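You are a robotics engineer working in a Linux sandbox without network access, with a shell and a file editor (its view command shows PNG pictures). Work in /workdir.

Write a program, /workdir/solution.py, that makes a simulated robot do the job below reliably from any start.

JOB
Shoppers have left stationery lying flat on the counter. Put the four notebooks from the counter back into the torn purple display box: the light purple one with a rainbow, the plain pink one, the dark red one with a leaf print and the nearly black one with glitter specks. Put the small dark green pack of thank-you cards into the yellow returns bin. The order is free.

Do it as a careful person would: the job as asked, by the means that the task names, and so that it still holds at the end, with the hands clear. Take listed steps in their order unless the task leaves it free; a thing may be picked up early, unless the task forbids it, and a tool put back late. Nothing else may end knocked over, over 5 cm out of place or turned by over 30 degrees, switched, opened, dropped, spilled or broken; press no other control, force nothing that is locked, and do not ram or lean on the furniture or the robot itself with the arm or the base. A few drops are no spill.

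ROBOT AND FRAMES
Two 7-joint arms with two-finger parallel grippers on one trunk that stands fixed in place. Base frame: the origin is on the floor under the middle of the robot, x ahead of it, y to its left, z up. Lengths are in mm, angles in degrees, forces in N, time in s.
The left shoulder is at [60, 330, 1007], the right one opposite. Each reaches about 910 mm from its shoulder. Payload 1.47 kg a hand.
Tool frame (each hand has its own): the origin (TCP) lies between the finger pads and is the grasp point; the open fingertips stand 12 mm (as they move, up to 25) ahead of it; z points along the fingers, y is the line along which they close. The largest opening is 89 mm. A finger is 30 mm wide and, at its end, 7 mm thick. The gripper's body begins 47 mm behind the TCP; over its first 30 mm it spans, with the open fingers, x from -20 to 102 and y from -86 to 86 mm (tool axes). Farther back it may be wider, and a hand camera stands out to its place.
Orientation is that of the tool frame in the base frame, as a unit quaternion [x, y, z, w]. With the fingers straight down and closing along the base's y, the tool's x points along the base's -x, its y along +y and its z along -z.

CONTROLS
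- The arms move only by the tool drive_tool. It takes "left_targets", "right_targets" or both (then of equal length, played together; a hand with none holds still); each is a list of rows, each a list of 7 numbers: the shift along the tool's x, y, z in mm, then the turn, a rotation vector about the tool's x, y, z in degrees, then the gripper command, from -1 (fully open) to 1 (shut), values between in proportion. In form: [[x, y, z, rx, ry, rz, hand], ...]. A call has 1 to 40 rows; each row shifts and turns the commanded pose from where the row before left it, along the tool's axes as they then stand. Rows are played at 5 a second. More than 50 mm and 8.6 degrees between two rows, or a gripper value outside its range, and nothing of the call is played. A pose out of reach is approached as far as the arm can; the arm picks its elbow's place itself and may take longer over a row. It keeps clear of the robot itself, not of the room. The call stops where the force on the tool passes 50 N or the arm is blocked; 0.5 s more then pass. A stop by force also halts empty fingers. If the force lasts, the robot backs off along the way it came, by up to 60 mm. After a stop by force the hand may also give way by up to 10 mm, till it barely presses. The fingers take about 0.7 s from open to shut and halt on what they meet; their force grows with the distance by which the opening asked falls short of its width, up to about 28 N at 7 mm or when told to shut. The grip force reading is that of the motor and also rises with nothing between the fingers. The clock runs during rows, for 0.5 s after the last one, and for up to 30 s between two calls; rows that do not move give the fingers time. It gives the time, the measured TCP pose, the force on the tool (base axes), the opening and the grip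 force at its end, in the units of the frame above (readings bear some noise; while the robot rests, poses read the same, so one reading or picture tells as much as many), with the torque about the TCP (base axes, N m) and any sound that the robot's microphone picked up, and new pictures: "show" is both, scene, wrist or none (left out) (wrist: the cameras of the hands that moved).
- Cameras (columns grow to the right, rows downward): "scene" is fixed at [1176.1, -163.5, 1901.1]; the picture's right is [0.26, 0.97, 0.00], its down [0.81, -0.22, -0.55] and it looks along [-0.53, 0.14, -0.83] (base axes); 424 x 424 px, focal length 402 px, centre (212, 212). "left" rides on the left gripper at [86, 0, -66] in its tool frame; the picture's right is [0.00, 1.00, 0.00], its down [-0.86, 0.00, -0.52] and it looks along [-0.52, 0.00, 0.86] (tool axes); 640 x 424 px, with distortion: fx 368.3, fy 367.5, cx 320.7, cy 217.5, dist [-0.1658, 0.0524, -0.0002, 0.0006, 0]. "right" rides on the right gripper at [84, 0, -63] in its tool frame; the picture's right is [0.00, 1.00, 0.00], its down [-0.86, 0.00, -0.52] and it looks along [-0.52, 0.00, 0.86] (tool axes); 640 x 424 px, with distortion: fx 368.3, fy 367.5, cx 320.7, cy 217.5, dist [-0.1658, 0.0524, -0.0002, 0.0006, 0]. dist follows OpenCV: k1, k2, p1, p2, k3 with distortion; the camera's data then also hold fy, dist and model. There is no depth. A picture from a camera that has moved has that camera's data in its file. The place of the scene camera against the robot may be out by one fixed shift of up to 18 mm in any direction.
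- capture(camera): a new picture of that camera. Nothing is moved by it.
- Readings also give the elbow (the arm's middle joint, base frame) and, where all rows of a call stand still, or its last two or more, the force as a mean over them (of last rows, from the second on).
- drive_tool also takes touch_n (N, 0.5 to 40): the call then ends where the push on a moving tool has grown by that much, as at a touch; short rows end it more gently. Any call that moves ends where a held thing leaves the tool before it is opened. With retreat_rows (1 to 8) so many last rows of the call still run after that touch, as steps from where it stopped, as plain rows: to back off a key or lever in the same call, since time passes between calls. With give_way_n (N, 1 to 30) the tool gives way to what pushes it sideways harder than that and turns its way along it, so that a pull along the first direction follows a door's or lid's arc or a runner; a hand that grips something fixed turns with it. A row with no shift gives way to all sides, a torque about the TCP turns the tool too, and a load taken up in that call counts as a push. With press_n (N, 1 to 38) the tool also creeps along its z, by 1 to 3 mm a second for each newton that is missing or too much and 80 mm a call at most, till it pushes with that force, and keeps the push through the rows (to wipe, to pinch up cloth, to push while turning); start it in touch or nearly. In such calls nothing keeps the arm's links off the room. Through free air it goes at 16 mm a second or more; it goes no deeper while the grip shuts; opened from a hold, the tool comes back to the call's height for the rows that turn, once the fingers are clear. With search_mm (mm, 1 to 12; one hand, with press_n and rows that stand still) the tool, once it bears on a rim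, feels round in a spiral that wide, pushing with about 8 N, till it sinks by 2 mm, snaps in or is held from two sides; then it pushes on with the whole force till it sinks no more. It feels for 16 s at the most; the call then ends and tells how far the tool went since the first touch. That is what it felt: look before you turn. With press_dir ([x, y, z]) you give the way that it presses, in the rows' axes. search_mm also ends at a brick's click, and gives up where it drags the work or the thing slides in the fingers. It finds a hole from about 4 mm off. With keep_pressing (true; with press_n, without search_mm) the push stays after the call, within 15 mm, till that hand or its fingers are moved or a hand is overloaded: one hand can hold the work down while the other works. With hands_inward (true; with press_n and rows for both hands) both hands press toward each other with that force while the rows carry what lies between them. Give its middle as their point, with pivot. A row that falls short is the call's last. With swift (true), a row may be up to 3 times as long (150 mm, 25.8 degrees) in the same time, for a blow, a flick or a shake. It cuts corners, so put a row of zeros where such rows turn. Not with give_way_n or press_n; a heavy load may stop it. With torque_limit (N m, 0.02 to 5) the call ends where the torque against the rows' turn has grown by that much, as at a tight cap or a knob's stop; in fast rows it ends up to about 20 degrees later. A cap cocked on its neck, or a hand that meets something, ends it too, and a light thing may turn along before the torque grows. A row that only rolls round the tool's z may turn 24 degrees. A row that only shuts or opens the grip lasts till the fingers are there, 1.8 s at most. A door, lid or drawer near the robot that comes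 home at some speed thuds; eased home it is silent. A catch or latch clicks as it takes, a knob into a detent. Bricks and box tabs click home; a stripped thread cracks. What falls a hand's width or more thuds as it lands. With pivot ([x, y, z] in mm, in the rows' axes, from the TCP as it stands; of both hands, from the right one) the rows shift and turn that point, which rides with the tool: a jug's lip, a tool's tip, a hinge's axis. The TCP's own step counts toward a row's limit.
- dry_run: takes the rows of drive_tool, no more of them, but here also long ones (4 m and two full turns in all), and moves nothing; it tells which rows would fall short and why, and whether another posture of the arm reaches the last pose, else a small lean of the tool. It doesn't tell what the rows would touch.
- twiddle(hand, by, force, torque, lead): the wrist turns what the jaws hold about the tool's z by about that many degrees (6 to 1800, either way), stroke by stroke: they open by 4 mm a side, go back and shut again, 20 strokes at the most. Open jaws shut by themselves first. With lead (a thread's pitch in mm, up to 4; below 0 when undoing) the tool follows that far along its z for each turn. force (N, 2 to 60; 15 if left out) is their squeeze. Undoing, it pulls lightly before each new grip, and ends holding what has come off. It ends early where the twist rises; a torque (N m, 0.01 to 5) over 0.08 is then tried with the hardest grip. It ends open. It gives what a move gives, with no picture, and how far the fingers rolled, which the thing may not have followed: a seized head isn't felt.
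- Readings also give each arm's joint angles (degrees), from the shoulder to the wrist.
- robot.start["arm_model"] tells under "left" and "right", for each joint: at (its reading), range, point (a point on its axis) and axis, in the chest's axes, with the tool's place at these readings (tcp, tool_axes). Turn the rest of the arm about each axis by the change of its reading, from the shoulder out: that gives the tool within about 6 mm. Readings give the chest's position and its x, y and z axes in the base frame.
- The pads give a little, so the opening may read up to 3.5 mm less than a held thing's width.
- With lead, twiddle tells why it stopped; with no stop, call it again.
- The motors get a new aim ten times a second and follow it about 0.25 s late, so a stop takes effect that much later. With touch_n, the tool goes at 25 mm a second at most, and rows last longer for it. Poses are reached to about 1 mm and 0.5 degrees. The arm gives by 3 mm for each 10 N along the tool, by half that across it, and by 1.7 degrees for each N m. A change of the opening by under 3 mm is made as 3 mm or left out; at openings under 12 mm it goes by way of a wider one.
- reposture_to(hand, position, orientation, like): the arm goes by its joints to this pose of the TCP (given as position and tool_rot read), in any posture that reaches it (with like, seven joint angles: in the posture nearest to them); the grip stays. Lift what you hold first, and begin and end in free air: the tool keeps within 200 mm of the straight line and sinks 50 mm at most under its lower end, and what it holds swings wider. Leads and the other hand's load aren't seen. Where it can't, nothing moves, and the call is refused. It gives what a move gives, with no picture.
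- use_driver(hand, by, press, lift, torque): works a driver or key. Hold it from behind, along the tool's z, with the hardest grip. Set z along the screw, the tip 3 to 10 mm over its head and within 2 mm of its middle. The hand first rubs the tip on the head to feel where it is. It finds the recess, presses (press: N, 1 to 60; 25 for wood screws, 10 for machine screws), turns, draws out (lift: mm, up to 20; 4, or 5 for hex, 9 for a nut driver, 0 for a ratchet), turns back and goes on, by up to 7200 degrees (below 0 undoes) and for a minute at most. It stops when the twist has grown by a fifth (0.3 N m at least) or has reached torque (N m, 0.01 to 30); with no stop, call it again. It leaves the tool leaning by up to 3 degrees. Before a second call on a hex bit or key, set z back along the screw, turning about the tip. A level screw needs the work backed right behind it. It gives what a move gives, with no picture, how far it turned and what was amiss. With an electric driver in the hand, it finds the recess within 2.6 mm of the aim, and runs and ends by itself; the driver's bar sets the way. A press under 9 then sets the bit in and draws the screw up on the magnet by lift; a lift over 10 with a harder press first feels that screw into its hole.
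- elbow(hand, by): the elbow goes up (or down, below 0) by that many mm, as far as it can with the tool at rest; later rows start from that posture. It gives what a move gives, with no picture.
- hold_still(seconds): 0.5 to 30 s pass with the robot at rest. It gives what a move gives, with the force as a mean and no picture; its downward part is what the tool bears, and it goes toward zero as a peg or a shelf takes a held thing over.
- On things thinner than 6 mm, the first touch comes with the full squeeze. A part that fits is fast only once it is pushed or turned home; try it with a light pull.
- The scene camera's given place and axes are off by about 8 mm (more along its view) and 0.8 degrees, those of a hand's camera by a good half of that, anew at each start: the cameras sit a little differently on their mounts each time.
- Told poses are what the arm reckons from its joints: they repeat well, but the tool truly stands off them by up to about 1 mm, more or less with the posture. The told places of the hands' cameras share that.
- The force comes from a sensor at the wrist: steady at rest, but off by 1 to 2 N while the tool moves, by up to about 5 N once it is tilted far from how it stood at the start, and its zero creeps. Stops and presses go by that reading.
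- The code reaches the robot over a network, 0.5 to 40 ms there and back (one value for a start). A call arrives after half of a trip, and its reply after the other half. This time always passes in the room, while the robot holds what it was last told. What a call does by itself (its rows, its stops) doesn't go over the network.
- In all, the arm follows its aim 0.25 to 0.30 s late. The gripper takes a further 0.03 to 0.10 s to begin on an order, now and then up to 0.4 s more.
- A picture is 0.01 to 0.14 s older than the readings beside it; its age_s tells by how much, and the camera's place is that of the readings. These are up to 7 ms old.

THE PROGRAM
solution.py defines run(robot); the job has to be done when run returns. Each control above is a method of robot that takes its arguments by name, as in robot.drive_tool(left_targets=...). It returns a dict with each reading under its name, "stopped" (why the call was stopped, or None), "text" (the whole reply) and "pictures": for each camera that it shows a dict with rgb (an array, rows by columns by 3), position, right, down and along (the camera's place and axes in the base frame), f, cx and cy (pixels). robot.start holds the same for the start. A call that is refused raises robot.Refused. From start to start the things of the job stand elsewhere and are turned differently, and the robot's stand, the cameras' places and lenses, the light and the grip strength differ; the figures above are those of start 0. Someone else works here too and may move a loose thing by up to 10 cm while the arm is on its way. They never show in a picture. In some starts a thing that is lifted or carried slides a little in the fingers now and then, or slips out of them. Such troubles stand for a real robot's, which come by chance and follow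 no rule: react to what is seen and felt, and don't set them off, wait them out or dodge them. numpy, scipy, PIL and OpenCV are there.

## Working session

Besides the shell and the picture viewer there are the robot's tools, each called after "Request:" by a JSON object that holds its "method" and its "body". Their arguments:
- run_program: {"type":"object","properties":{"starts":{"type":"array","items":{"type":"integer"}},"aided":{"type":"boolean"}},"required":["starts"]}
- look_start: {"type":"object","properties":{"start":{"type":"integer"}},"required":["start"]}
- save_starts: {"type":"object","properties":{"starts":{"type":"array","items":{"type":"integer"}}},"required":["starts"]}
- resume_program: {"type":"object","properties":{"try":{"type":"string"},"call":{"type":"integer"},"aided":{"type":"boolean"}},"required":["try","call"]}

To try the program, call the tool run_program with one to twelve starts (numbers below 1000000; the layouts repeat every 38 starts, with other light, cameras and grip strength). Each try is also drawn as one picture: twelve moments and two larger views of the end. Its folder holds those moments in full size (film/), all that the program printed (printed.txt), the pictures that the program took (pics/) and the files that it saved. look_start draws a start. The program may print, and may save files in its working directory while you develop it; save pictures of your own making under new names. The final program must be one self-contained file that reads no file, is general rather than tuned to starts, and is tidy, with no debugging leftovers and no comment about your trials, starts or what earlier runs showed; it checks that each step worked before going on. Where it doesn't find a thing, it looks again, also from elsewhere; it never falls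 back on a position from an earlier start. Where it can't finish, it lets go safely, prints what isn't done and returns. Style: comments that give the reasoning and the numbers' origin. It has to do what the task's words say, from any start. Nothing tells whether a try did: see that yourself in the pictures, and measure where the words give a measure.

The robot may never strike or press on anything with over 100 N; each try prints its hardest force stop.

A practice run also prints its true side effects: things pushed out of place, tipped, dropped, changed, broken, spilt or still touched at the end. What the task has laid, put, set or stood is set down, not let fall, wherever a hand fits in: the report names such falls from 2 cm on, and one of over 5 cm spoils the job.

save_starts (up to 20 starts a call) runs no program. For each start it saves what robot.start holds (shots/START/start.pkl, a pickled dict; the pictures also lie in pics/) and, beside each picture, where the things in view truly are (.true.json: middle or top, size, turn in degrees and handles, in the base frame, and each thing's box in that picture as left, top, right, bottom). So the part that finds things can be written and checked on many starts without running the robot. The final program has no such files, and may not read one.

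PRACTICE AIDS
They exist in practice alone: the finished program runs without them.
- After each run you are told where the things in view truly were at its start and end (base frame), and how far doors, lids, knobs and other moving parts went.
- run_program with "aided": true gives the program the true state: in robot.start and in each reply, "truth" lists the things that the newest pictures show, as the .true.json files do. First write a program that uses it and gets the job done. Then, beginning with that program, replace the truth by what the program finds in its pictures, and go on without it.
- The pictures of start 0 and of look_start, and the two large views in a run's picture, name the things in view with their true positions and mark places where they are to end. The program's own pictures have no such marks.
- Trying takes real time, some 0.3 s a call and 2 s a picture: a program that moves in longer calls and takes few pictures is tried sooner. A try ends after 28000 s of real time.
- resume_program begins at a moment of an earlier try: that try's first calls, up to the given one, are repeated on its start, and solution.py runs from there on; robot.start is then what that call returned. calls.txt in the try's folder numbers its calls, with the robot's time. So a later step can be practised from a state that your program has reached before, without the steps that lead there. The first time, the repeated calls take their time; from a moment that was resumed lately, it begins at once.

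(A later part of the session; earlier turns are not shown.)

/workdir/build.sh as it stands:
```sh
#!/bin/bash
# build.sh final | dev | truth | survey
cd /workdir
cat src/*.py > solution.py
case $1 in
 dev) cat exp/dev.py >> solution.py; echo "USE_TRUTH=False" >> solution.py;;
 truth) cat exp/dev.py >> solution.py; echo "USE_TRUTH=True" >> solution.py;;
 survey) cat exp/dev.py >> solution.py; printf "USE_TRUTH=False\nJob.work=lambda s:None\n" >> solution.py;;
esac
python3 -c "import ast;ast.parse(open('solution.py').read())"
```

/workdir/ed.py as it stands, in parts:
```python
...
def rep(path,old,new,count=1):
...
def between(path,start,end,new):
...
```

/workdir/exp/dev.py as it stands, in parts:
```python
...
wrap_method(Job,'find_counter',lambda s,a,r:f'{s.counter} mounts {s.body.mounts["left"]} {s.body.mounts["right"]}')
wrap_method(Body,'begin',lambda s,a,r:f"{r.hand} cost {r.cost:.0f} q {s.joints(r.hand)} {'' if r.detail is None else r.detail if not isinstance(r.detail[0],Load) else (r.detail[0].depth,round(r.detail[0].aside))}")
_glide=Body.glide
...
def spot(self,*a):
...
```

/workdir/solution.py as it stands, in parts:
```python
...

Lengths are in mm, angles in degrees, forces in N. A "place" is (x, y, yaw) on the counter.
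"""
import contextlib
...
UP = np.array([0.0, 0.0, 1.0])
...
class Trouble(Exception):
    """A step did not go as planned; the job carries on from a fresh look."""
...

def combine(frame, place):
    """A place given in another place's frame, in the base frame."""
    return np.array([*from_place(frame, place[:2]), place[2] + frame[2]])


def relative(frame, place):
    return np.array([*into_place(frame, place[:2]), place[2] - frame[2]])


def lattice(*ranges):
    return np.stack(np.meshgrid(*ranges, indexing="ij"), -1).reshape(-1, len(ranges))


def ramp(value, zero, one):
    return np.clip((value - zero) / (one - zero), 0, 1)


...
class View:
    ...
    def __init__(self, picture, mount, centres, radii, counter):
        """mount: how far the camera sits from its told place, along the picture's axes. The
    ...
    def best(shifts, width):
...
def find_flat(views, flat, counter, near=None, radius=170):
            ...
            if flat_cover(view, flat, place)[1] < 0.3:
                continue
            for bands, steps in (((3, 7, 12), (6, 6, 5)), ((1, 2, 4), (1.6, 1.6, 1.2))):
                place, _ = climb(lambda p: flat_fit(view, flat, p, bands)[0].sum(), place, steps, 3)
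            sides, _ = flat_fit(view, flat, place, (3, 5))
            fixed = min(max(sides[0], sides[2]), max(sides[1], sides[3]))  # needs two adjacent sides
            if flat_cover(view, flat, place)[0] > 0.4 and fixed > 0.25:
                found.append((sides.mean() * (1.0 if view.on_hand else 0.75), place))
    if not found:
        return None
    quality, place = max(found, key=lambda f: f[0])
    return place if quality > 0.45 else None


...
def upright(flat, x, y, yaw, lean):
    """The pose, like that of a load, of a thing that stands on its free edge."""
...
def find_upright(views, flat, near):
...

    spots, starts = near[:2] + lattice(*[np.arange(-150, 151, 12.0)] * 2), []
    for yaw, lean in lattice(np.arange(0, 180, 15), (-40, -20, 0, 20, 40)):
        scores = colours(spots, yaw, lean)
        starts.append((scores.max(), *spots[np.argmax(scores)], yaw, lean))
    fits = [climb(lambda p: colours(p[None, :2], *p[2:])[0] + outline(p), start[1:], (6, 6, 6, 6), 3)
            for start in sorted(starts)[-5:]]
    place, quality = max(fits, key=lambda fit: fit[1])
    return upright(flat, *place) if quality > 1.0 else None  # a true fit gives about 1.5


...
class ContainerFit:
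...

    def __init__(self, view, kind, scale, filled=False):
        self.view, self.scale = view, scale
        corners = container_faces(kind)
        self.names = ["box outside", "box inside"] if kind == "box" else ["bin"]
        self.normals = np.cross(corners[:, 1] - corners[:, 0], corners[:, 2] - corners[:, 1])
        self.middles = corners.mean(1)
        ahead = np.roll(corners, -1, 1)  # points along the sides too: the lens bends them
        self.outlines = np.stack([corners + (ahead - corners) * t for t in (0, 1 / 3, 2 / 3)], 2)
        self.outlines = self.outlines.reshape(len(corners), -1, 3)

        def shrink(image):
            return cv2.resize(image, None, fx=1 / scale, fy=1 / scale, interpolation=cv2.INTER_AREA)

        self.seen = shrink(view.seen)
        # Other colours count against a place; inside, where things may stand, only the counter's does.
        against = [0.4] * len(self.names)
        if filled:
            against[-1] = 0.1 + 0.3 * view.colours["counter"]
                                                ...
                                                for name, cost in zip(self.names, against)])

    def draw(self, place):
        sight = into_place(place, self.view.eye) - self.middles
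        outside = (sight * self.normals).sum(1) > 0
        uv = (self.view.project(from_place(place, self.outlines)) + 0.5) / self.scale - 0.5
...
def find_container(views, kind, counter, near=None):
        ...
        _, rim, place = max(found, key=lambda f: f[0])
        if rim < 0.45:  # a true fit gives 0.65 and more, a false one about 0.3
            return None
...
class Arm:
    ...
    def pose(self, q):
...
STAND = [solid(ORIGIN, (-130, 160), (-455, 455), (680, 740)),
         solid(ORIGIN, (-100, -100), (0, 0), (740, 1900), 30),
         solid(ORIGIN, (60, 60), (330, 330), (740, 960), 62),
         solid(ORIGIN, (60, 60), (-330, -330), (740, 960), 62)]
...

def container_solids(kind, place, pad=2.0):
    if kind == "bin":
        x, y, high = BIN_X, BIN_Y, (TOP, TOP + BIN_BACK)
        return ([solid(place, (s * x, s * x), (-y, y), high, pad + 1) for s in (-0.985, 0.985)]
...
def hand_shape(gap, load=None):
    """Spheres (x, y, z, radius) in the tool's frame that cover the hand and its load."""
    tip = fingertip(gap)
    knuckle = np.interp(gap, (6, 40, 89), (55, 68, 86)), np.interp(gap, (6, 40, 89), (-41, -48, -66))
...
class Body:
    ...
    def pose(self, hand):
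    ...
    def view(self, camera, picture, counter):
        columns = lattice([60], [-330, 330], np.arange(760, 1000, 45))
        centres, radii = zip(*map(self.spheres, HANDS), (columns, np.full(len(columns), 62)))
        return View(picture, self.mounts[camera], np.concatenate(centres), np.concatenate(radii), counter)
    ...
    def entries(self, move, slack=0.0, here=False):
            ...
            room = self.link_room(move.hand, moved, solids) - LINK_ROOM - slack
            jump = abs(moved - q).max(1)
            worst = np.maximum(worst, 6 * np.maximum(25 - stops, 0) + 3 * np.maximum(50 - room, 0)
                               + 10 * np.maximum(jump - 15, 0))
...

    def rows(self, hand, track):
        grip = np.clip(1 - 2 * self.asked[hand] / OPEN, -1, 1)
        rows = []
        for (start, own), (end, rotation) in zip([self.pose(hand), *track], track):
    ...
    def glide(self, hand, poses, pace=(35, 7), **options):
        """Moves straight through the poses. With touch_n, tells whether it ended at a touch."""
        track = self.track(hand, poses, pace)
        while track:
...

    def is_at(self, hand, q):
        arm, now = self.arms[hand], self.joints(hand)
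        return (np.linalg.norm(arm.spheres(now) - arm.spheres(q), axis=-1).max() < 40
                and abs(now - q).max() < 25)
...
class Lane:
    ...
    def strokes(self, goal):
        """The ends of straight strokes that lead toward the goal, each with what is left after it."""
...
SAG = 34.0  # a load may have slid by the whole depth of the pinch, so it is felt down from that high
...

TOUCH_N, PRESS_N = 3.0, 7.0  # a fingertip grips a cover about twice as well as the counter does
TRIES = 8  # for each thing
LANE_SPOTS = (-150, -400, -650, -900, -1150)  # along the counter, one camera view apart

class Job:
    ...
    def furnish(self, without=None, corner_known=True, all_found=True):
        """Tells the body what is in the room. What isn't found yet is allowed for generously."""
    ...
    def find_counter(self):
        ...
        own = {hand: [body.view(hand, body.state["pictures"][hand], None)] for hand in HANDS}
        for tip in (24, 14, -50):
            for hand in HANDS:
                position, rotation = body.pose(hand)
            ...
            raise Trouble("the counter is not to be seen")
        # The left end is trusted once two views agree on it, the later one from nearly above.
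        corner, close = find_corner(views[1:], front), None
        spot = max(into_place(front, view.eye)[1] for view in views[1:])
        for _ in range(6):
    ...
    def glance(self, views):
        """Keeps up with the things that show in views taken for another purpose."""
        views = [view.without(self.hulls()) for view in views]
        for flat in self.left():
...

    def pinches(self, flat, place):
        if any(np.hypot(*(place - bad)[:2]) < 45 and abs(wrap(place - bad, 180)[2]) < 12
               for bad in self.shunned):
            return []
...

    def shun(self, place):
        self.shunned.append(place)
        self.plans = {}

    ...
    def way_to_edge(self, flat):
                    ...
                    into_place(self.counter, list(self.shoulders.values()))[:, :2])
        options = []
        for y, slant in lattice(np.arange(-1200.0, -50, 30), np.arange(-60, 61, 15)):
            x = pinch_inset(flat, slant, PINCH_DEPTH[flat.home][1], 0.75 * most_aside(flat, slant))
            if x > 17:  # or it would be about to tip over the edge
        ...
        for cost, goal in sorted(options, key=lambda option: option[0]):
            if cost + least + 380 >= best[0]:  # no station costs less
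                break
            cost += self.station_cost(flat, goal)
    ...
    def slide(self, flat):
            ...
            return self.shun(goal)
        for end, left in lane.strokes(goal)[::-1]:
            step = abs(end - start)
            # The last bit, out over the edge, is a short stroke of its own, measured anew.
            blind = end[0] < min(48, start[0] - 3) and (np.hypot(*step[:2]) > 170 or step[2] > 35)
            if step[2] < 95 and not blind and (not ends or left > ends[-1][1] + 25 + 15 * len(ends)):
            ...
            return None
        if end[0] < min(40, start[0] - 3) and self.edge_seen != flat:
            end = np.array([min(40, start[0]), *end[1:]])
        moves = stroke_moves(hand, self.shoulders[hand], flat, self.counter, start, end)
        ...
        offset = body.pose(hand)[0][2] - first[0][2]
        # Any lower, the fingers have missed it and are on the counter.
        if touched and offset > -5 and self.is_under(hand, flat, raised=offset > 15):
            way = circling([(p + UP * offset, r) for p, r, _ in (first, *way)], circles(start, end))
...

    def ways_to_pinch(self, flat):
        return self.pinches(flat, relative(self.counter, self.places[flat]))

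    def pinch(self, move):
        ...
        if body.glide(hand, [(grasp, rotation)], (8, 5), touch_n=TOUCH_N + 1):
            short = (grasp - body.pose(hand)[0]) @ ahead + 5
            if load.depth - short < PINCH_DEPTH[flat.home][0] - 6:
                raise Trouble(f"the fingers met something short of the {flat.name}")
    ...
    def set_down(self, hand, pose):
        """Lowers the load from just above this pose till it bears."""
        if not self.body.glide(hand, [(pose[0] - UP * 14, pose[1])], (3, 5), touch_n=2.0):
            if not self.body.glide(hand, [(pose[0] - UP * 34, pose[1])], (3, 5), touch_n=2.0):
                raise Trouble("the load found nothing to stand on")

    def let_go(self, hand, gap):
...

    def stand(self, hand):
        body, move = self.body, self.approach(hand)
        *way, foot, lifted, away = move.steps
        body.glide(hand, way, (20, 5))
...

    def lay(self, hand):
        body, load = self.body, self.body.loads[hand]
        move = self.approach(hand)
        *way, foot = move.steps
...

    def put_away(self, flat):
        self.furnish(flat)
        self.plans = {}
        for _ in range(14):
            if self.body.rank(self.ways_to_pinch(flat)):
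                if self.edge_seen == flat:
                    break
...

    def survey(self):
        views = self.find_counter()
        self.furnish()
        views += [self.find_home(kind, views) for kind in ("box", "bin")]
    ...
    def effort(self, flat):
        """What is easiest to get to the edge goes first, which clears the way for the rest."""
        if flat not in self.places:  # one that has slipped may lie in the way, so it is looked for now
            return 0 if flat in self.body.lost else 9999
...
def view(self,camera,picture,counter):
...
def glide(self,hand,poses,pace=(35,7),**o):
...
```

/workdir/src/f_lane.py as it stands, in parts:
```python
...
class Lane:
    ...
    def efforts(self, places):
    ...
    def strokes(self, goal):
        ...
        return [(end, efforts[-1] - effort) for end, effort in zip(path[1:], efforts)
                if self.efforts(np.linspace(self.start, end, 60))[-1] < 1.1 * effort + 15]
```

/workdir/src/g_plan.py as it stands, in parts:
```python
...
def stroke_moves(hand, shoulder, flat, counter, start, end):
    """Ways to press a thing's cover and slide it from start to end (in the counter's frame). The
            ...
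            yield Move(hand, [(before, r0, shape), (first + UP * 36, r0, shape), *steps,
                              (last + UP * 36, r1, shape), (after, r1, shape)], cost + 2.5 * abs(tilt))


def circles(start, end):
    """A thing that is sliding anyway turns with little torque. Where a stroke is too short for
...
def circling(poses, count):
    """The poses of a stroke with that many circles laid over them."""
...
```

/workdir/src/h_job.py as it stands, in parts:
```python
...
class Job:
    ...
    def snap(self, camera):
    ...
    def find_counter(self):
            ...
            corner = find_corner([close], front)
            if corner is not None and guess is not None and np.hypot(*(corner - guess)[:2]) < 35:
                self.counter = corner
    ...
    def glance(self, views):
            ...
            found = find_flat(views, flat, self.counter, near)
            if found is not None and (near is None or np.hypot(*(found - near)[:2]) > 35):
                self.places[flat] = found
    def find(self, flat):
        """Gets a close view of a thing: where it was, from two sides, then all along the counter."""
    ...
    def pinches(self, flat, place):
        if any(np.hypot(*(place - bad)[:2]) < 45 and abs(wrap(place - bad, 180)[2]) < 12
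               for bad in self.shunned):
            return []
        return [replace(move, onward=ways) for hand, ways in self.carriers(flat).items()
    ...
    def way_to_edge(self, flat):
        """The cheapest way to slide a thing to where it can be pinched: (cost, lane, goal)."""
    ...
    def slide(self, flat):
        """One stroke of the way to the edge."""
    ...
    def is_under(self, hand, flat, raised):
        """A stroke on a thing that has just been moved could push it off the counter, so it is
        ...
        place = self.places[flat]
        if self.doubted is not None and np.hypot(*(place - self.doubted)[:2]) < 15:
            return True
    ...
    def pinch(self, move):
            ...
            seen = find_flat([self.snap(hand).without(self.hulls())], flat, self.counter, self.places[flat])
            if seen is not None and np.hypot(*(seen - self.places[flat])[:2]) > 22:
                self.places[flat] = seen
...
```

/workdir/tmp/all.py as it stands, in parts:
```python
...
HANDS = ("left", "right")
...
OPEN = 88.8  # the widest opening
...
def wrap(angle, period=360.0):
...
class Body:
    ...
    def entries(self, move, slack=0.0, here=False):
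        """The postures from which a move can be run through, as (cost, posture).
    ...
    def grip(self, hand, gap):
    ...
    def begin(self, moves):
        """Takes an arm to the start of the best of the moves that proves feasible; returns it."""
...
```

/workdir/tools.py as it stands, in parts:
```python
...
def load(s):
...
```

View /workdir/tmp/a.png

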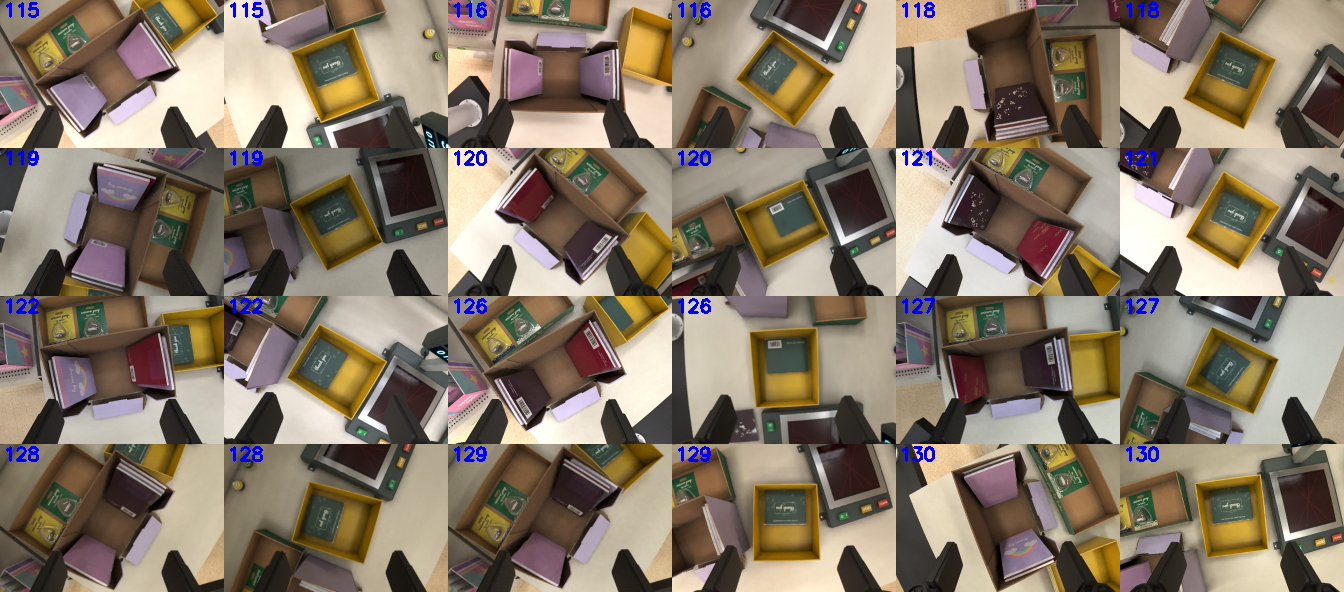

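```bash
cd /workdir; export OMP_NUM_THREADS=1; python3 - <<'E'
from ed import *
rep('a','''Lengths are in mm, angles in degrees, forces in N. A "place" is (x, y, yaw) on the counter.
"""''','''Lengths are in mm, angles in degrees, forces in N. A "place" is (x, y, yaw) on the counter. The
counter's frame has its origin at the front left corner, x into the counter and y to the left.
Sizes and colours are measured from pictures. Costs only rank the ways of doing a step: a unit is
about a mm of sliding or a degree of joint motion, and the weights on risks are set by judgement.
"""''')
rep('a','''def combine(frame, place):''','''def combine(frame, place):''')
rep('a','''def relative(frame, place):
''','''def relative(frame, place):
    """The reverse of combine."""
''')
rep('a','''def lattice(*ranges):
''','''def lattice(*ranges):
    """All combinations of the ranges' values, one in each row."""
''')
rep('a','''def ramp(value, zero, one):
''','''def ramp(value, zero, one):
    """A soft threshold: 0 up to the first limit, 1 from the second on."""
''')
rep('h','''        for tip in (24, 14, -50):
''','''        for tip in (24, 14, -50):  # toward the stand, still more so, and then away from it
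''')
rep('h','''        # The left end is trusted once two views agree on it, the later one from nearly above.
''','''        # The left end is trusted once two views agree on it, the later one from nearly above.
        # While none shows it, the camera moves left by half the width of a view.
''')
rep('h','''        """Keeps up with the things that show in views taken for another purpose."""
''','''        """Keeps up with the things that show in views taken for another purpose. Such a view may be
        out by some 30 mm, so only a larger change counts."""
''')
rep('h','''        options = []
        for y, slant in lattice(np.arange(-1200.0, -50, 30), np.arange(-60, 61, 15)):
''','''        options = []  # lying aslant, a thing can be pinched where the stand is close to the counter
        for y, slant in lattice(np.arange(-1200.0, -50, 30), np.arange(-60, 61, 15)):
''')
rep('h','''            if cost + least + 380 >= best[0]:  # no station costs less
''','''            if cost + least + 380 >= best[0]:  # about the least for turning a load upright and carrying it
''')
rep('h','''        for end, left in lane.strokes(goal)[::-1]:
            step = abs(end - start)
            # The last bit, out over the edge, is a short stroke of its own, measured anew.
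''','''        # The longest stroke is best; a few shorter ones are kept in case no arm can do it.
        for end, left in lane.strokes(goal)[::-1]:
            step = abs(end - start)
            # The last bit, out over the edge, is a short stroke of its own, measured anew.
''')
rep('h','''        if end[0] < min(40, start[0] - 3) and self.edge_seen != flat:
''','''        if end[0] < min(40, start[0] - 3) and self.edge_seen != flat:  # keep off an edge that isn't seen
''')
rep('h','''        # Any lower, the fingers have missed it and are on the counter.
''','''        # Lower by most of its thickness, the fingers have missed it and are on the counter.
''')
rep('h','''    def ways_to_pinch(self, flat):
''','''    def ways_to_pinch(self, flat):
''')
rep('h','''            short = (grasp - body.pose(hand)[0]) @ ahead + 5
''','''            short = (grasp - body.pose(hand)[0]) @ ahead + 5  # and 5 mm back, to be clear of the counter
''')
rep('h','''        """Lowers the load from just above this pose till it bears."""
        if not self.body.glide(hand, [(pose[0] - UP * 14, pose[1])], (3, 5), touch_n=2.0):
            if not self.body.glide(hand, [(pose[0] - UP * 34, pose[1])], (3, 5), touch_n=2.0):
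                raise Trouble("the load found nothing to stand on")
''','''        """Lowers the load from above this pose till it bears, with little more than its weight."""
        for below in (14, SAG):
            if self.body.glide(hand, [(pose[0] - UP * below, pose[1])], (3, 5), touch_n=BEAR_N):
                return
        raise Trouble("the load found nothing to stand on")
''')
rep('h','touch_n=2.0','touch_n=BEAR_N',0)
rep('h','''TOUCH_N, PRESS_N = 3.0, 7.0  # a fingertip grips a cover about twice as well as the counter does
''','''BEAR_N, TOUCH_N = 2.0, 3.0  # just over the force sensor's error of 1 to 2 N in motion
PRESS_N = 7.0  # a fingertip grips a cover about twice as well as the counter does, so this drags it
''')
rep('h','''    def stand(self, hand):
''','''    def stand(self, hand):
        """Stands a notebook in the box; let go, it tips against the wall or the one before it."""
''')
rep('h','''    def lay(self, hand):
''','''    def lay(self, hand):
        """Sets the pack's free edge down in the bin, then lets the held edge down over a finger."""
''')
rep('h','''    def put_away(self, flat):
        self.furnish(flat)
        self.plans = {}
        for _ in range(14):
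''','''    def put_away(self, flat):
        """Slides a thing till it can be pinched, takes it home and checks that it is there."""
        self.furnish(flat)
        self.plans = {}
        for _ in range(STROKES):
''')
rep('h','''TRIES = 8  # for each thing
''','''TRIES, STROKES = 8, 14  # for each thing, and for each try; two or three strokes are mostly enough
''')
rep('h','''    def survey(self):
''','''    def survey(self):
        """Finds the counter, the box, the bin and the five things."""
''')
rep('h','''    def shun(self, place):
''','''    def shun(self, place):
        """Rules out a place on the edge from which the pinch has proved impossible."""
''')
rep('h','''    def pinches(self, flat, place):
''','''    def pinches(self, flat, place):
        """The ways to pinch a thing at this place, for the hands that can also take it home."""
''')
rep('h','''        """What is easiest to get to the edge goes first, which clears the way for the rest."""
''','''        """What is easiest to get to the edge goes first, which clears the way for the rest. The
        pack, which may have to pass over the notebooks, goes late."""
''')
rep('e','''        """Moves straight through the poses. With touch_n, tells whether it ended at a touch."""
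''','''        """Moves straight through the poses, by pace (mm, degrees) a row, within the robot's limits
        of 50 mm and 8.6 degrees. With touch_n, tells whether it ended at a touch."""
''')
rep('e','''    def rows(self, hand, track):
''','''    def rows(self, hand, track):
        """The argument of drive_tool for as much of a track as one call takes."""
''')
rep('e','''    def is_at(self, hand, q):
''','''    def is_at(self, hand, q):
        """Whether no link stands farther from this posture than the clearances allow for."""
''')
rep('e','''            jump = abs(moved - q).max(1)
''','''            jump = abs(moved - q).max(1)  # large near a singular posture
''')
rep('e','''        columns = lattice([60], [-330, 330], np.arange(760, 1000, 45))
''','''        columns = lattice([60], [-330, 330], np.arange(760, 1000, 45))  # as in STAND
''')
rep('d','''def container_solids(kind, place, pad=2.0):
''','''def container_solids(kind, place, pad=2.0):
    """The walls of the box or the bin, and the box's flap; pad allows for the error of its place."""
''')
rep('d','''    """Spheres (x, y, z, radius) in the tool's frame that cover the hand and its load."""
''','''    """Spheres (x, y, z, radius) in the tool's frame that cover the hand and its load; from the
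    gripper's data and from pictures of it at several openings."""
''')
rep('b','''    if not found:
        return None
    quality, place = max(found, key=lambda f: f[0])
    return place if quality > 0.45 else None
''','''    quality, place = max(found, key=lambda f: f[0], default=(0, None))
    return place if quality > 0.45 else None  # about half of the outline
''')
rep('b','''    return upright(flat, *place) if quality > 1.0 else None  # a true fit gives about 1.5''','''    return upright(flat, *place) if quality > 1.0 else None  # of 2: colours and outline count 1 each''')
rep('b','''        if rim < 0.45:  # a true fit gives 0.65 and more, a false one about 0.3''','''        if rim < 0.45:  # midway between a rim (0.65 and more) and chance edges among clutter (0.3)''')
rep('b','''    def __init__(self, view, kind, scale, filled=False):
''','''    def __init__(self, view, kind, scale, filled=False):
        """scale: by which the picture is shrunk, for speed. filled: things may be in it."""
''')
rep('b','''    def draw(self, place):
''','''    def draw(self, place):
        """A picture in which each pixel holds the number of its colour, from 1; 0 is outside."""
''')
E
./build.sh final; awk 'length>108' solution.py; grep -n -i "start [0-9]\|trial\|debug\|earlier run\|TODO" solution.py; sed -n '/    def slide/,/    def is_under/p' solution.py
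```

```text
2035:        while todo := [flat for flat in self.left() or self.strays() if failures[flat] < TRIES]:
2038:            flat = min(todo, key=lambda f: (failures[f] // 2, self.effort(f)))
    def slide(self, flat):
        """One stroke of the way to the edge."""
        body = self.body
        _, lane, goal = self.way_to_edge(flat)
        if goal is None:
            raise Trouble(f"there is no place to pinch the {flat.name}")
        start, ends = lane.start, []
        if (abs(wrap(goal - start, 180)) < (4, 6, 2.5)).all():  # it is there, yet can't be pinched
            return self.shun(goal)
        # The longest stroke is best; a few shorter ones are kept in case no arm can do it.
        for end, left in lane.strokes(goal)[::-1]:
            step = abs(end - start)
            # The last bit, out over the edge, is a short stroke of its own, measured anew.
            blind = end[0] < min(48, start[0] - 3) and (np.hypot(*step[:2]) > 170 or step[2] > 35)
            if step[2] < 95 and not blind and (not ends or left > ends[-1][1] + 25 + 15 * len(ends)):
                ends.append((end, left))
        move = body.begin(
            replace(move, cost=move.cost + 1.5 * left + 100 * (left > 0), detail=end)
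            for end, left in ends for hand in HANDS
            for move in stroke_moves(hand, self.shoulders[hand], flat, self.counter, start, end))
        hand, end, planned = move.hand, move.detail, self.places[flat]
        body.grip(hand, OPEN)

        # It may have been moved while the arm was on its way.
        if not self.spot(flat, self.snap(hand), planned):
            return self.find(flat)
        start = relative(self.counter, self.places[flat])
        start[2] = lane.start[2] + wrap(start[2] - lane.start[2], 180)
        if np.hypot(*(start - lane.start)[:2]) > 25 or abs(start[2] - lane.start[2]) > 8:
            return None
        if end[0] < min(40, start[0] - 3) and self.edge_seen != flat:  # keep off an edge that isn't seen
            end = np.array([min(40, start[0]), *end[1:]])
        moves = stroke_moves(hand, self.shoulders[hand], flat, self.counter, start, end)
        move = min(moves, key=lambda m: np.linalg.norm(m.steps[1][0] - move.steps[1][0])
                   + 100 * np.linalg.norm(m.steps[1][1] - move.steps[1][1]), default=None)
        if move is None or not body.entries(move, -6, here=True):
            return None

        _, above, first, *way, lifted, back = move.steps
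        body.glide(hand, [above])
        touched = body.glide(hand, [(first[0] - UP * 10, first[1])], (4, 5), touch_n=TOUCH_N)
        offset = body.pose(hand)[0][2] - first[0][2]
        # Lower by most of its thickness, the fingers have missed it and are on the counter.
        if touched and offset > -5 and self.is_under(hand, flat, raised=offset > 15):
            way = circling([(p + UP * offset, r) for p, r, _ in (first, *way)], circles(start, end))
            body.glide(hand, way[1:], (12, 3.5), press_n=PRESS_N, press_dir=(first[1].T @ -UP).tolist())
            self.places[flat] = combine(self.counter, end)
            body.glide(hand, [lifted], (12, 5))
            body.glide(hand, [back])
        else:
            body.glide(hand, [above, move.steps[0]])
        if not self.spot(flat, self.snap(hand), self.places[flat]):
            self.find(flat)
        return None

    def is_under(self, hand, flat, raised):
```

```bash
cd /workdir; export OMP_NUM_THREADS=1; python3 - <<'E'
from ed import *
between('h','    def slide(self, flat):','    def is_under(','''    def slide(self, flat):
        """One stroke of the way to the edge, with a look before and after."""
        body = self.body
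        _, lane, goal = self.way_to_edge(flat)
        if goal is None:
            raise Trouble(f"there is no place to pinch the {flat.name}")
        if is_near(lane.start, goal, 6, 2.5):  # it is there, yet can't be pinched
            self.shun(goal)
            return
        move = body.begin(
            replace(move, cost=move.cost + 1.5 * left + 100 * (left > 0))
            for end, left in lane.choices(goal) for hand in HANDS
            for move in stroke_moves(hand, self.shoulders[hand], flat, self.counter, lane.start, end))
        body.grip(move.hand, OPEN)
        if self.spot(flat, self.snap(move.hand), self.places[flat]):
            move = self.aim(flat, move)
            if move is None:
                return
            self.drag(flat, move)
            if self.spot(flat, self.snap(move.hand), self.places[flat]):
                return
        self.find(flat)

    def aim(self, flat, move):
        """A stroke fitted to where the thing now shows. None if it has to be planned anew, as when
        the thing has been moved while the arm was on its way."""
        planned, end = move.detail
        start = relative(self.counter, self.places[flat])
        if not is_near(start, planned, 25, 8):
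            return None
        start[2] = planned[2] + wrap(start[2] - planned[2], 180)
        if end[0] < min(40, start[0] - 3) and self.edge_seen != flat:  # keep off an edge that isn't seen
            end = np.array([min(40, start[0]), *end[1:]])
        position, rotation, _ = move.steps[1]
        alike = min(stroke_moves(move.hand, self.shoulders[move.hand], flat, self.counter, start, end),
                    key=lambda m: np.linalg.norm(m.steps[1][0] - position)
                    + 100 * np.linalg.norm(m.steps[1][1] - rotation), default=None)
        return alike if alike is not None and self.body.entries(alike, -6, here=True) else None

    def drag(self, flat, move):
        """Feels for the cover and, if it is there, presses on it through the stroke."""
        body, hand, (start, end) = self.body, move.hand, move.detail
        before, above, first, *way, lifted, after = move.steps
        body.glide(hand, [above])
        touched = body.glide(hand, [(first[0] - UP * 10, first[1])], (4, 5), touch_n=TOUCH_N)
        offset = body.pose(hand)[0][2] - first[0][2]
        # Lower by most of its thickness, the fingers have missed it and are on the counter.
        if not (touched and offset > -5 and self.is_under(hand, flat, raised=offset > 15)):
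            body.glide(hand, [above, before])
            return
        way = circling([(p + UP * offset, r) for p, r, _ in (first, *way)], circles(start, end))
        body.glide(hand, way[1:], (12, 3.5), press_n=PRESS_N, press_dir=(first[1].T @ -UP).tolist())
        self.places[flat] = combine(self.counter, end)
        body.glide(hand, [lifted], (12, 5))
        body.glide(hand, [after])

''')
rep('g','''                              (last + UP * 36, r1, shape), (after, r1, shape)], cost + 2.5 * abs(tilt))
''','''                              (last + UP * 36, r1, shape), (after, r1, shape)],
                       cost + 2.5 * abs(tilt), (start, end))
''')
rep('f','''                if self.efforts(np.linspace(self.start, end, 60))[-1] < 1.1 * effort + 15]
''','''                if self.efforts(np.linspace(self.start, end, 60))[-1] < 1.1 * effort + 15]

    def choices(self, goal):
        """The longest of these strokes, and a few shorter ones in case no arm can do that. The last
        bit, out over the edge, has to be a short stroke of its own, measured anew."""
        chosen = []
        for end, left in self.strokes(goal)[::-1]:
            step = abs(end - self.start)
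            blind = end[0] < min(48, self.start[0] - 3) and (np.hypot(*step[:2]) > 170 or step[2] > 35)
            if step[2] < 95 and not blind and (not chosen or left > chosen[-1][1] + 25 + 15 * len(chosen)):
                chosen.append((end, left))
        return chosen
''')
rep('a','''def lattice(*ranges):''','''def is_near(a, b, shift, twist=90.0):
    """Whether two places of a rectangle differ by no more than so many mm and degrees."""
    return np.hypot(*(a - b)[:2]) <= shift and abs(wrap(a[2] - b[2], 180)) <= twist


def lattice(*ranges):''')
rep('h','''        if any(np.hypot(*(place - bad)[:2]) < 45 and abs(wrap(place - bad, 180)[2]) < 12
               for bad in self.shunned):
''','''        if any(is_near(place, bad, 45, 12) for bad in self.shunned):
''')
rep('h','np.hypot(*(corner - guess)[:2]) < 35','is_near(corner, guess, 35)')
rep('h','(near is None or np.hypot(*(found - near)[:2]) > 35)','(near is None or not is_near(found, near, 35))')
rep('h','np.hypot(*(place - self.doubted)[:2]) < 15','is_near(place, self.doubted, 15)')
rep('h','np.hypot(*(seen - self.places[flat])[:2]) > 22','not is_near(seen, self.places[flat], 22)')
rep('h','''pack, which may have to pass over the notebooks, goes late."""''','''pack goes late, so that it is carried over bare counter."""''')
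E
sed -i "s/r.detail if not isinstance(r.detail\[0\],Load)/r.detail[-1] if not isinstance(r.detail[0],Load)/" exp/dev.py
./build.sh dev; awk 'length>108' src/*.py; (timeout 550 python3 exp/mock.py 4 13 | tail -3 | cut -c1-250) & (timeout 550 python3 exp/mock.py 16 33 | tail -3 | cut -c1-250); wait
```

```text
16 done 5 {'begin': 27, 'route_t': 10.2, 'slide': 9, 'pinch': 5, 'stand': 4, 'carry': ['92/374/135/2.2/0', '85/279/120/2.4/0', '83/278/99/2.7/0', '81/295/147/2.1/1', '74/190/147/1.1/0'], 'noroute': 2, 'lay': 1} clock 311 calls 167 cpu 90
33 done 5 {'begin': 25, 'route_t': 6.4, 'slide': 7, 'pinch': 5, 'stand': 4, 'carry': ['80/290/192/1.4/0', '30/314/138/2.5/1', '88/388/147/2.4/0', '90/292/162/2.0/0', '88/363/177/2.6/2'], 'lay': 1} clock 301 calls 162 cpu 74
4 done 5 {'begin': 28, 'route_t': 8.7, 'slide': 10, 'pinch': 5, 'stand': 4, 'carry': ['82/170/93/1.0/0', '78/129/126/0.2/0', '85/137/162/0.3/0', '81/288/249/1.9/6', '85/264/162/2.0/0'], 'lay': 1} clock 336 calls 175 cpu 93
13 done 5 {'begin': 26, 'route_t': 4.4, 'slide': 8, 'pinch': 5, 'stand': 4, 'carry': ['89/138/84/0.5/0', '78/133/129/0.3/0', '74/278/207/2.3/1', '88/143/177/0.2/1', '79/161/66/1.2/0'], 'lay': 1} clock 319 calls 170 cpu 74
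```

```bash
cd /workdir && cat build.sh && ls && ./build.sh final && wc -l solution.py && python3 -c "import ast;ast.parse(open('solution.py').read())" && sed -n 1,200p solution.py
```

```text
#!/bin/bash
# build.sh final | dev | truth | survey
cd /workdir
cat src/*.py > solution.py
case $1 in
 dev) cat exp/dev.py >> solution.py; echo "USE_TRUTH=False" >> solution.py;;
 truth) cat exp/dev.py >> solution.py; echo "USE_TRUTH=True" >> solution.py;;
 survey) cat exp/dev.py >> solution.py; printf "USE_TRUTH=False\nJob.work=lambda s:None\n" >> solution.py;;
esac
python3 -c "import ast;ast.parse(open('solution.py').read())"
build.sh
ed.py
exp
mont.py
o.png
pics
runs
shots
sm.py
solution.py
src
src_bak1
src_bak2
src_bak3
start0
tmp
tools.py
2094 solution.py
"""Tidy a shop counter: four notebooks into their display box, a card pack into the returns bin.

Each of the five things is wider than the jaws open, so each is handled the way a person takes
a card off a table: slid by its cover till one end overhangs the counter's front edge, and
pinched there by its faces. A notebook is then stood in the box, leaning on a side wall; the
pack is laid flat in the bin. Every step starts from a fresh picture and is checked afterwards.

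Lengths are in mm, angles in degrees, forces in N. A "place" is (x, y, yaw) on the counter. The
counter's frame has its origin at the front left corner, x into the counter and y to the left.
Sizes and colours are measured from pictures. Costs only rank the ways of doing a step: a unit is
about a mm of sliding or a degree of joint motion, and the weights on risks are set by judgement.
"""
import contextlib
import copy
import itertools
import re
from dataclasses import dataclass, replace

import cv2
import numpy as np
from scipy import ndimage, sparse
from scipy.interpolate import interp1d
from scipy.sparse.csgraph import dijkstra
from scipy.spatial.transform import Rotation, Slerp

HANDS = ("left", "right")
UP = np.array([0.0, 0.0, 1.0])
OPEN = 88.8  # the widest opening
TOP = 860.0  # height of the counter top


@dataclass(frozen=True)
class Flat:
    """A thing to put away. Its own x runs along its length."""
    name: str
    colour: str
    length: float
    width: float
    thick: float
    home: str
    shaded: tuple  # its colour in shade, measured; the three terms of View.classify

    # A notebook is pinched at a short edge, to be stood up; the pack at a long one, which leaves
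    # the hand more room in the bin.
    @property
    def pinch_yaw(self):
        return 0.0 if self.home == "box" else 90.0

    @property
    def along(self):
        return self.length if self.home == "box" else self.width

    @property
    def across(self):
        return self.width if self.home == "box" else self.length


FLATS = (
    Flat("rainbow notebook", "lilac", 152, 108, 7, "box", (-0.65, 0.07, 0.25)),
    Flat("pink notebook", "pink", 152, 108, 7, "box", (-0.7, 0.25, 0.29)),
    Flat("leaf notebook", "red", 152, 108, 7, "box", (-1.9, 1.03, 0.2)),
    Flat("glitter notebook", "plum", 152, 108, 7, "box", (-1.75, 0.26, 0.09)),
    Flat("card pack", "green", 125, 105, 9.5, "bin", (-0.95, -0.24, 0.0)),
)

# The display box, measured from pictures. Its own x points from the torn front to the back
# wall; the side walls slope down to the front, where only a strip is left on either side.
BOX_X, BOX_Y = 74.0, 125.0  # half sizes, outside
BOX_BACK, BOX_FRONT = 165.0, 143.0  # heights
BOX_GAP = 83.0  # half width of the torn opening
FLAP_REACH, FLAP_HIGH = 137.0, 28.0  # the torn flap lies on the counter before the opening
# The returns bin, likewise; its own x points from the low, labelled wall to the high one.
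BIN_X, BIN_Y = 100.0, 84.0
BIN_BACK, BIN_FRONT = 84.0, 55.0
WALL = 3.0  # thickness of the walls and floors of both
LANE_END = -1250.0  # along the counter, from its left end; beyond are the till's things, out of reach
TRAY = (435, 600), (-345, -35), (TOP, 925)  # behind the box; x, y and z in the counter's frame
# The price checker, the printer and the tray from above: (place in that frame, half sizes).
FOOTPRINTS = (((417, -735, 0), (155, 150)), ((450, -980, 0), (100, 75)), ((517, -190, 0), (85, 157)))


class Trouble(Exception):
    """A step did not go as planned; the job carries on from a fresh look."""


class NoWay(Trouble):
    """No arm gets to where a step begins."""


def other(hand):
    return HANDS[hand == "left"]


# ---------------------------------------------------------------------------------- geometry

def unit(v):
    v = np.asarray(v, float)
    return v / np.linalg.norm(v)


def turn(axis, angle):
    return Rotation.from_rotvec(unit(axis) * np.radians(angle)).as_matrix()


def heading(yaw):
    return np.array([np.cos(np.radians(yaw)), np.sin(np.radians(yaw)), 0.0])


def bearing(v):
    return np.degrees(np.arctan2(v[1], v[0]))


def wrap(angle, period=360.0):
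    return (angle + period / 2) % period - period / 2


def axes(z, x):
    """The tool orientation with the fingers along z and the camera toward x."""
    z = unit(z)
    x = unit(x - z * np.dot(x, z))
    return np.column_stack([x, np.cross(z, x), z])


def from_place(place, points):
    """Points given in a place's own frame, in the base frame; a height is left as it is."""
    out = np.array(points, float)
    c, s = np.cos(np.radians(place[2])), np.sin(np.radians(place[2]))
    x, y = out[..., 0].copy(), out[..., 1].copy()
    out[..., 0], out[..., 1] = place[0] + c * x - s * y, place[1] + s * x + c * y
    return out


def into_place(place, points):
    out = np.array(points, float)
    out[..., :2] -= place[:2]
    return from_place((0, 0, -place[2]), out)


def combine(frame, place):
    """A place given in another place's frame, in the base frame."""
    return np.array([*from_place(frame, place[:2]), place[2] + frame[2]])


def relative(frame, place):
    """The reverse of combine."""
    return np.array([*into_place(frame, place[:2]), place[2] - frame[2]])


def is_near(a, b, shift, twist=90.0):
    """Whether two places of a rectangle differ by no more than so many mm and degrees."""
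    return np.hypot(*(a - b)[:2]) <= shift and abs(wrap(a[2] - b[2], 180)) <= twist


def lattice(*ranges):
    """All combinations of the ranges' values, one in each row."""
    return np.stack(np.meshgrid(*ranges, indexing="ij"), -1).reshape(-1, len(ranges))


def ramp(value, zero, one):
    """A soft threshold: 0 up to the first limit, 1 from the second on."""
    return np.clip((value - zero) / (one - zero), 0, 1)


def climb(score, start, steps, rounds):
    """Pattern search for the highest score; the steps are halved each round."""
    best, top = np.array(start, float), score(np.array(start, float))
    steps = np.array(steps, float)
    for _ in range(rounds):
        for _ in range(25):
            before = top
            for move in np.concatenate([np.diag(steps), -np.diag(steps)]):
                value = score(best + move)
                if value > top:
                    best, top = best + move, value
            if top == before:
                break
        steps /= 2
    return best, top


# ------------------------------------------------------------------------------------ vision

class View:
    """One picture, with its colours taken relative to the counter top's."""

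    def __init__(self, picture, mount, centres, radii, counter):
        """mount: how far the camera sits from its told place, along the picture's axes. The
        spheres cover the robot's own parts, which block the view."""
        self.cam = picture
        self.basis = np.array([picture[k] for k in ("right", "down", "along")], float)
        self.eye = picture["position"] + mount @ self.basis
        self.on_hand = "dist" in picture
        rgb = cv2.GaussianBlur(picture["rgb"].astype(np.float32), (0, 0), 0.7)
        self.shape = rgb.shape[:2]
        self.seen = np.ones(self.shape, np.float32)
        depths = (centres - self.eye) @ self.basis[2]
        blur = 4 if self.on_hand else 22  # how far the camera's told place may be out
        for uv, depth, radius in zip(self.project(centres), depths, radii):
            if depth > radius + 25:
                cv2.circle(self.seen, uv.astype(int), int(self.cam["f"] * (radius + blur) / depth), 0, -1)
```

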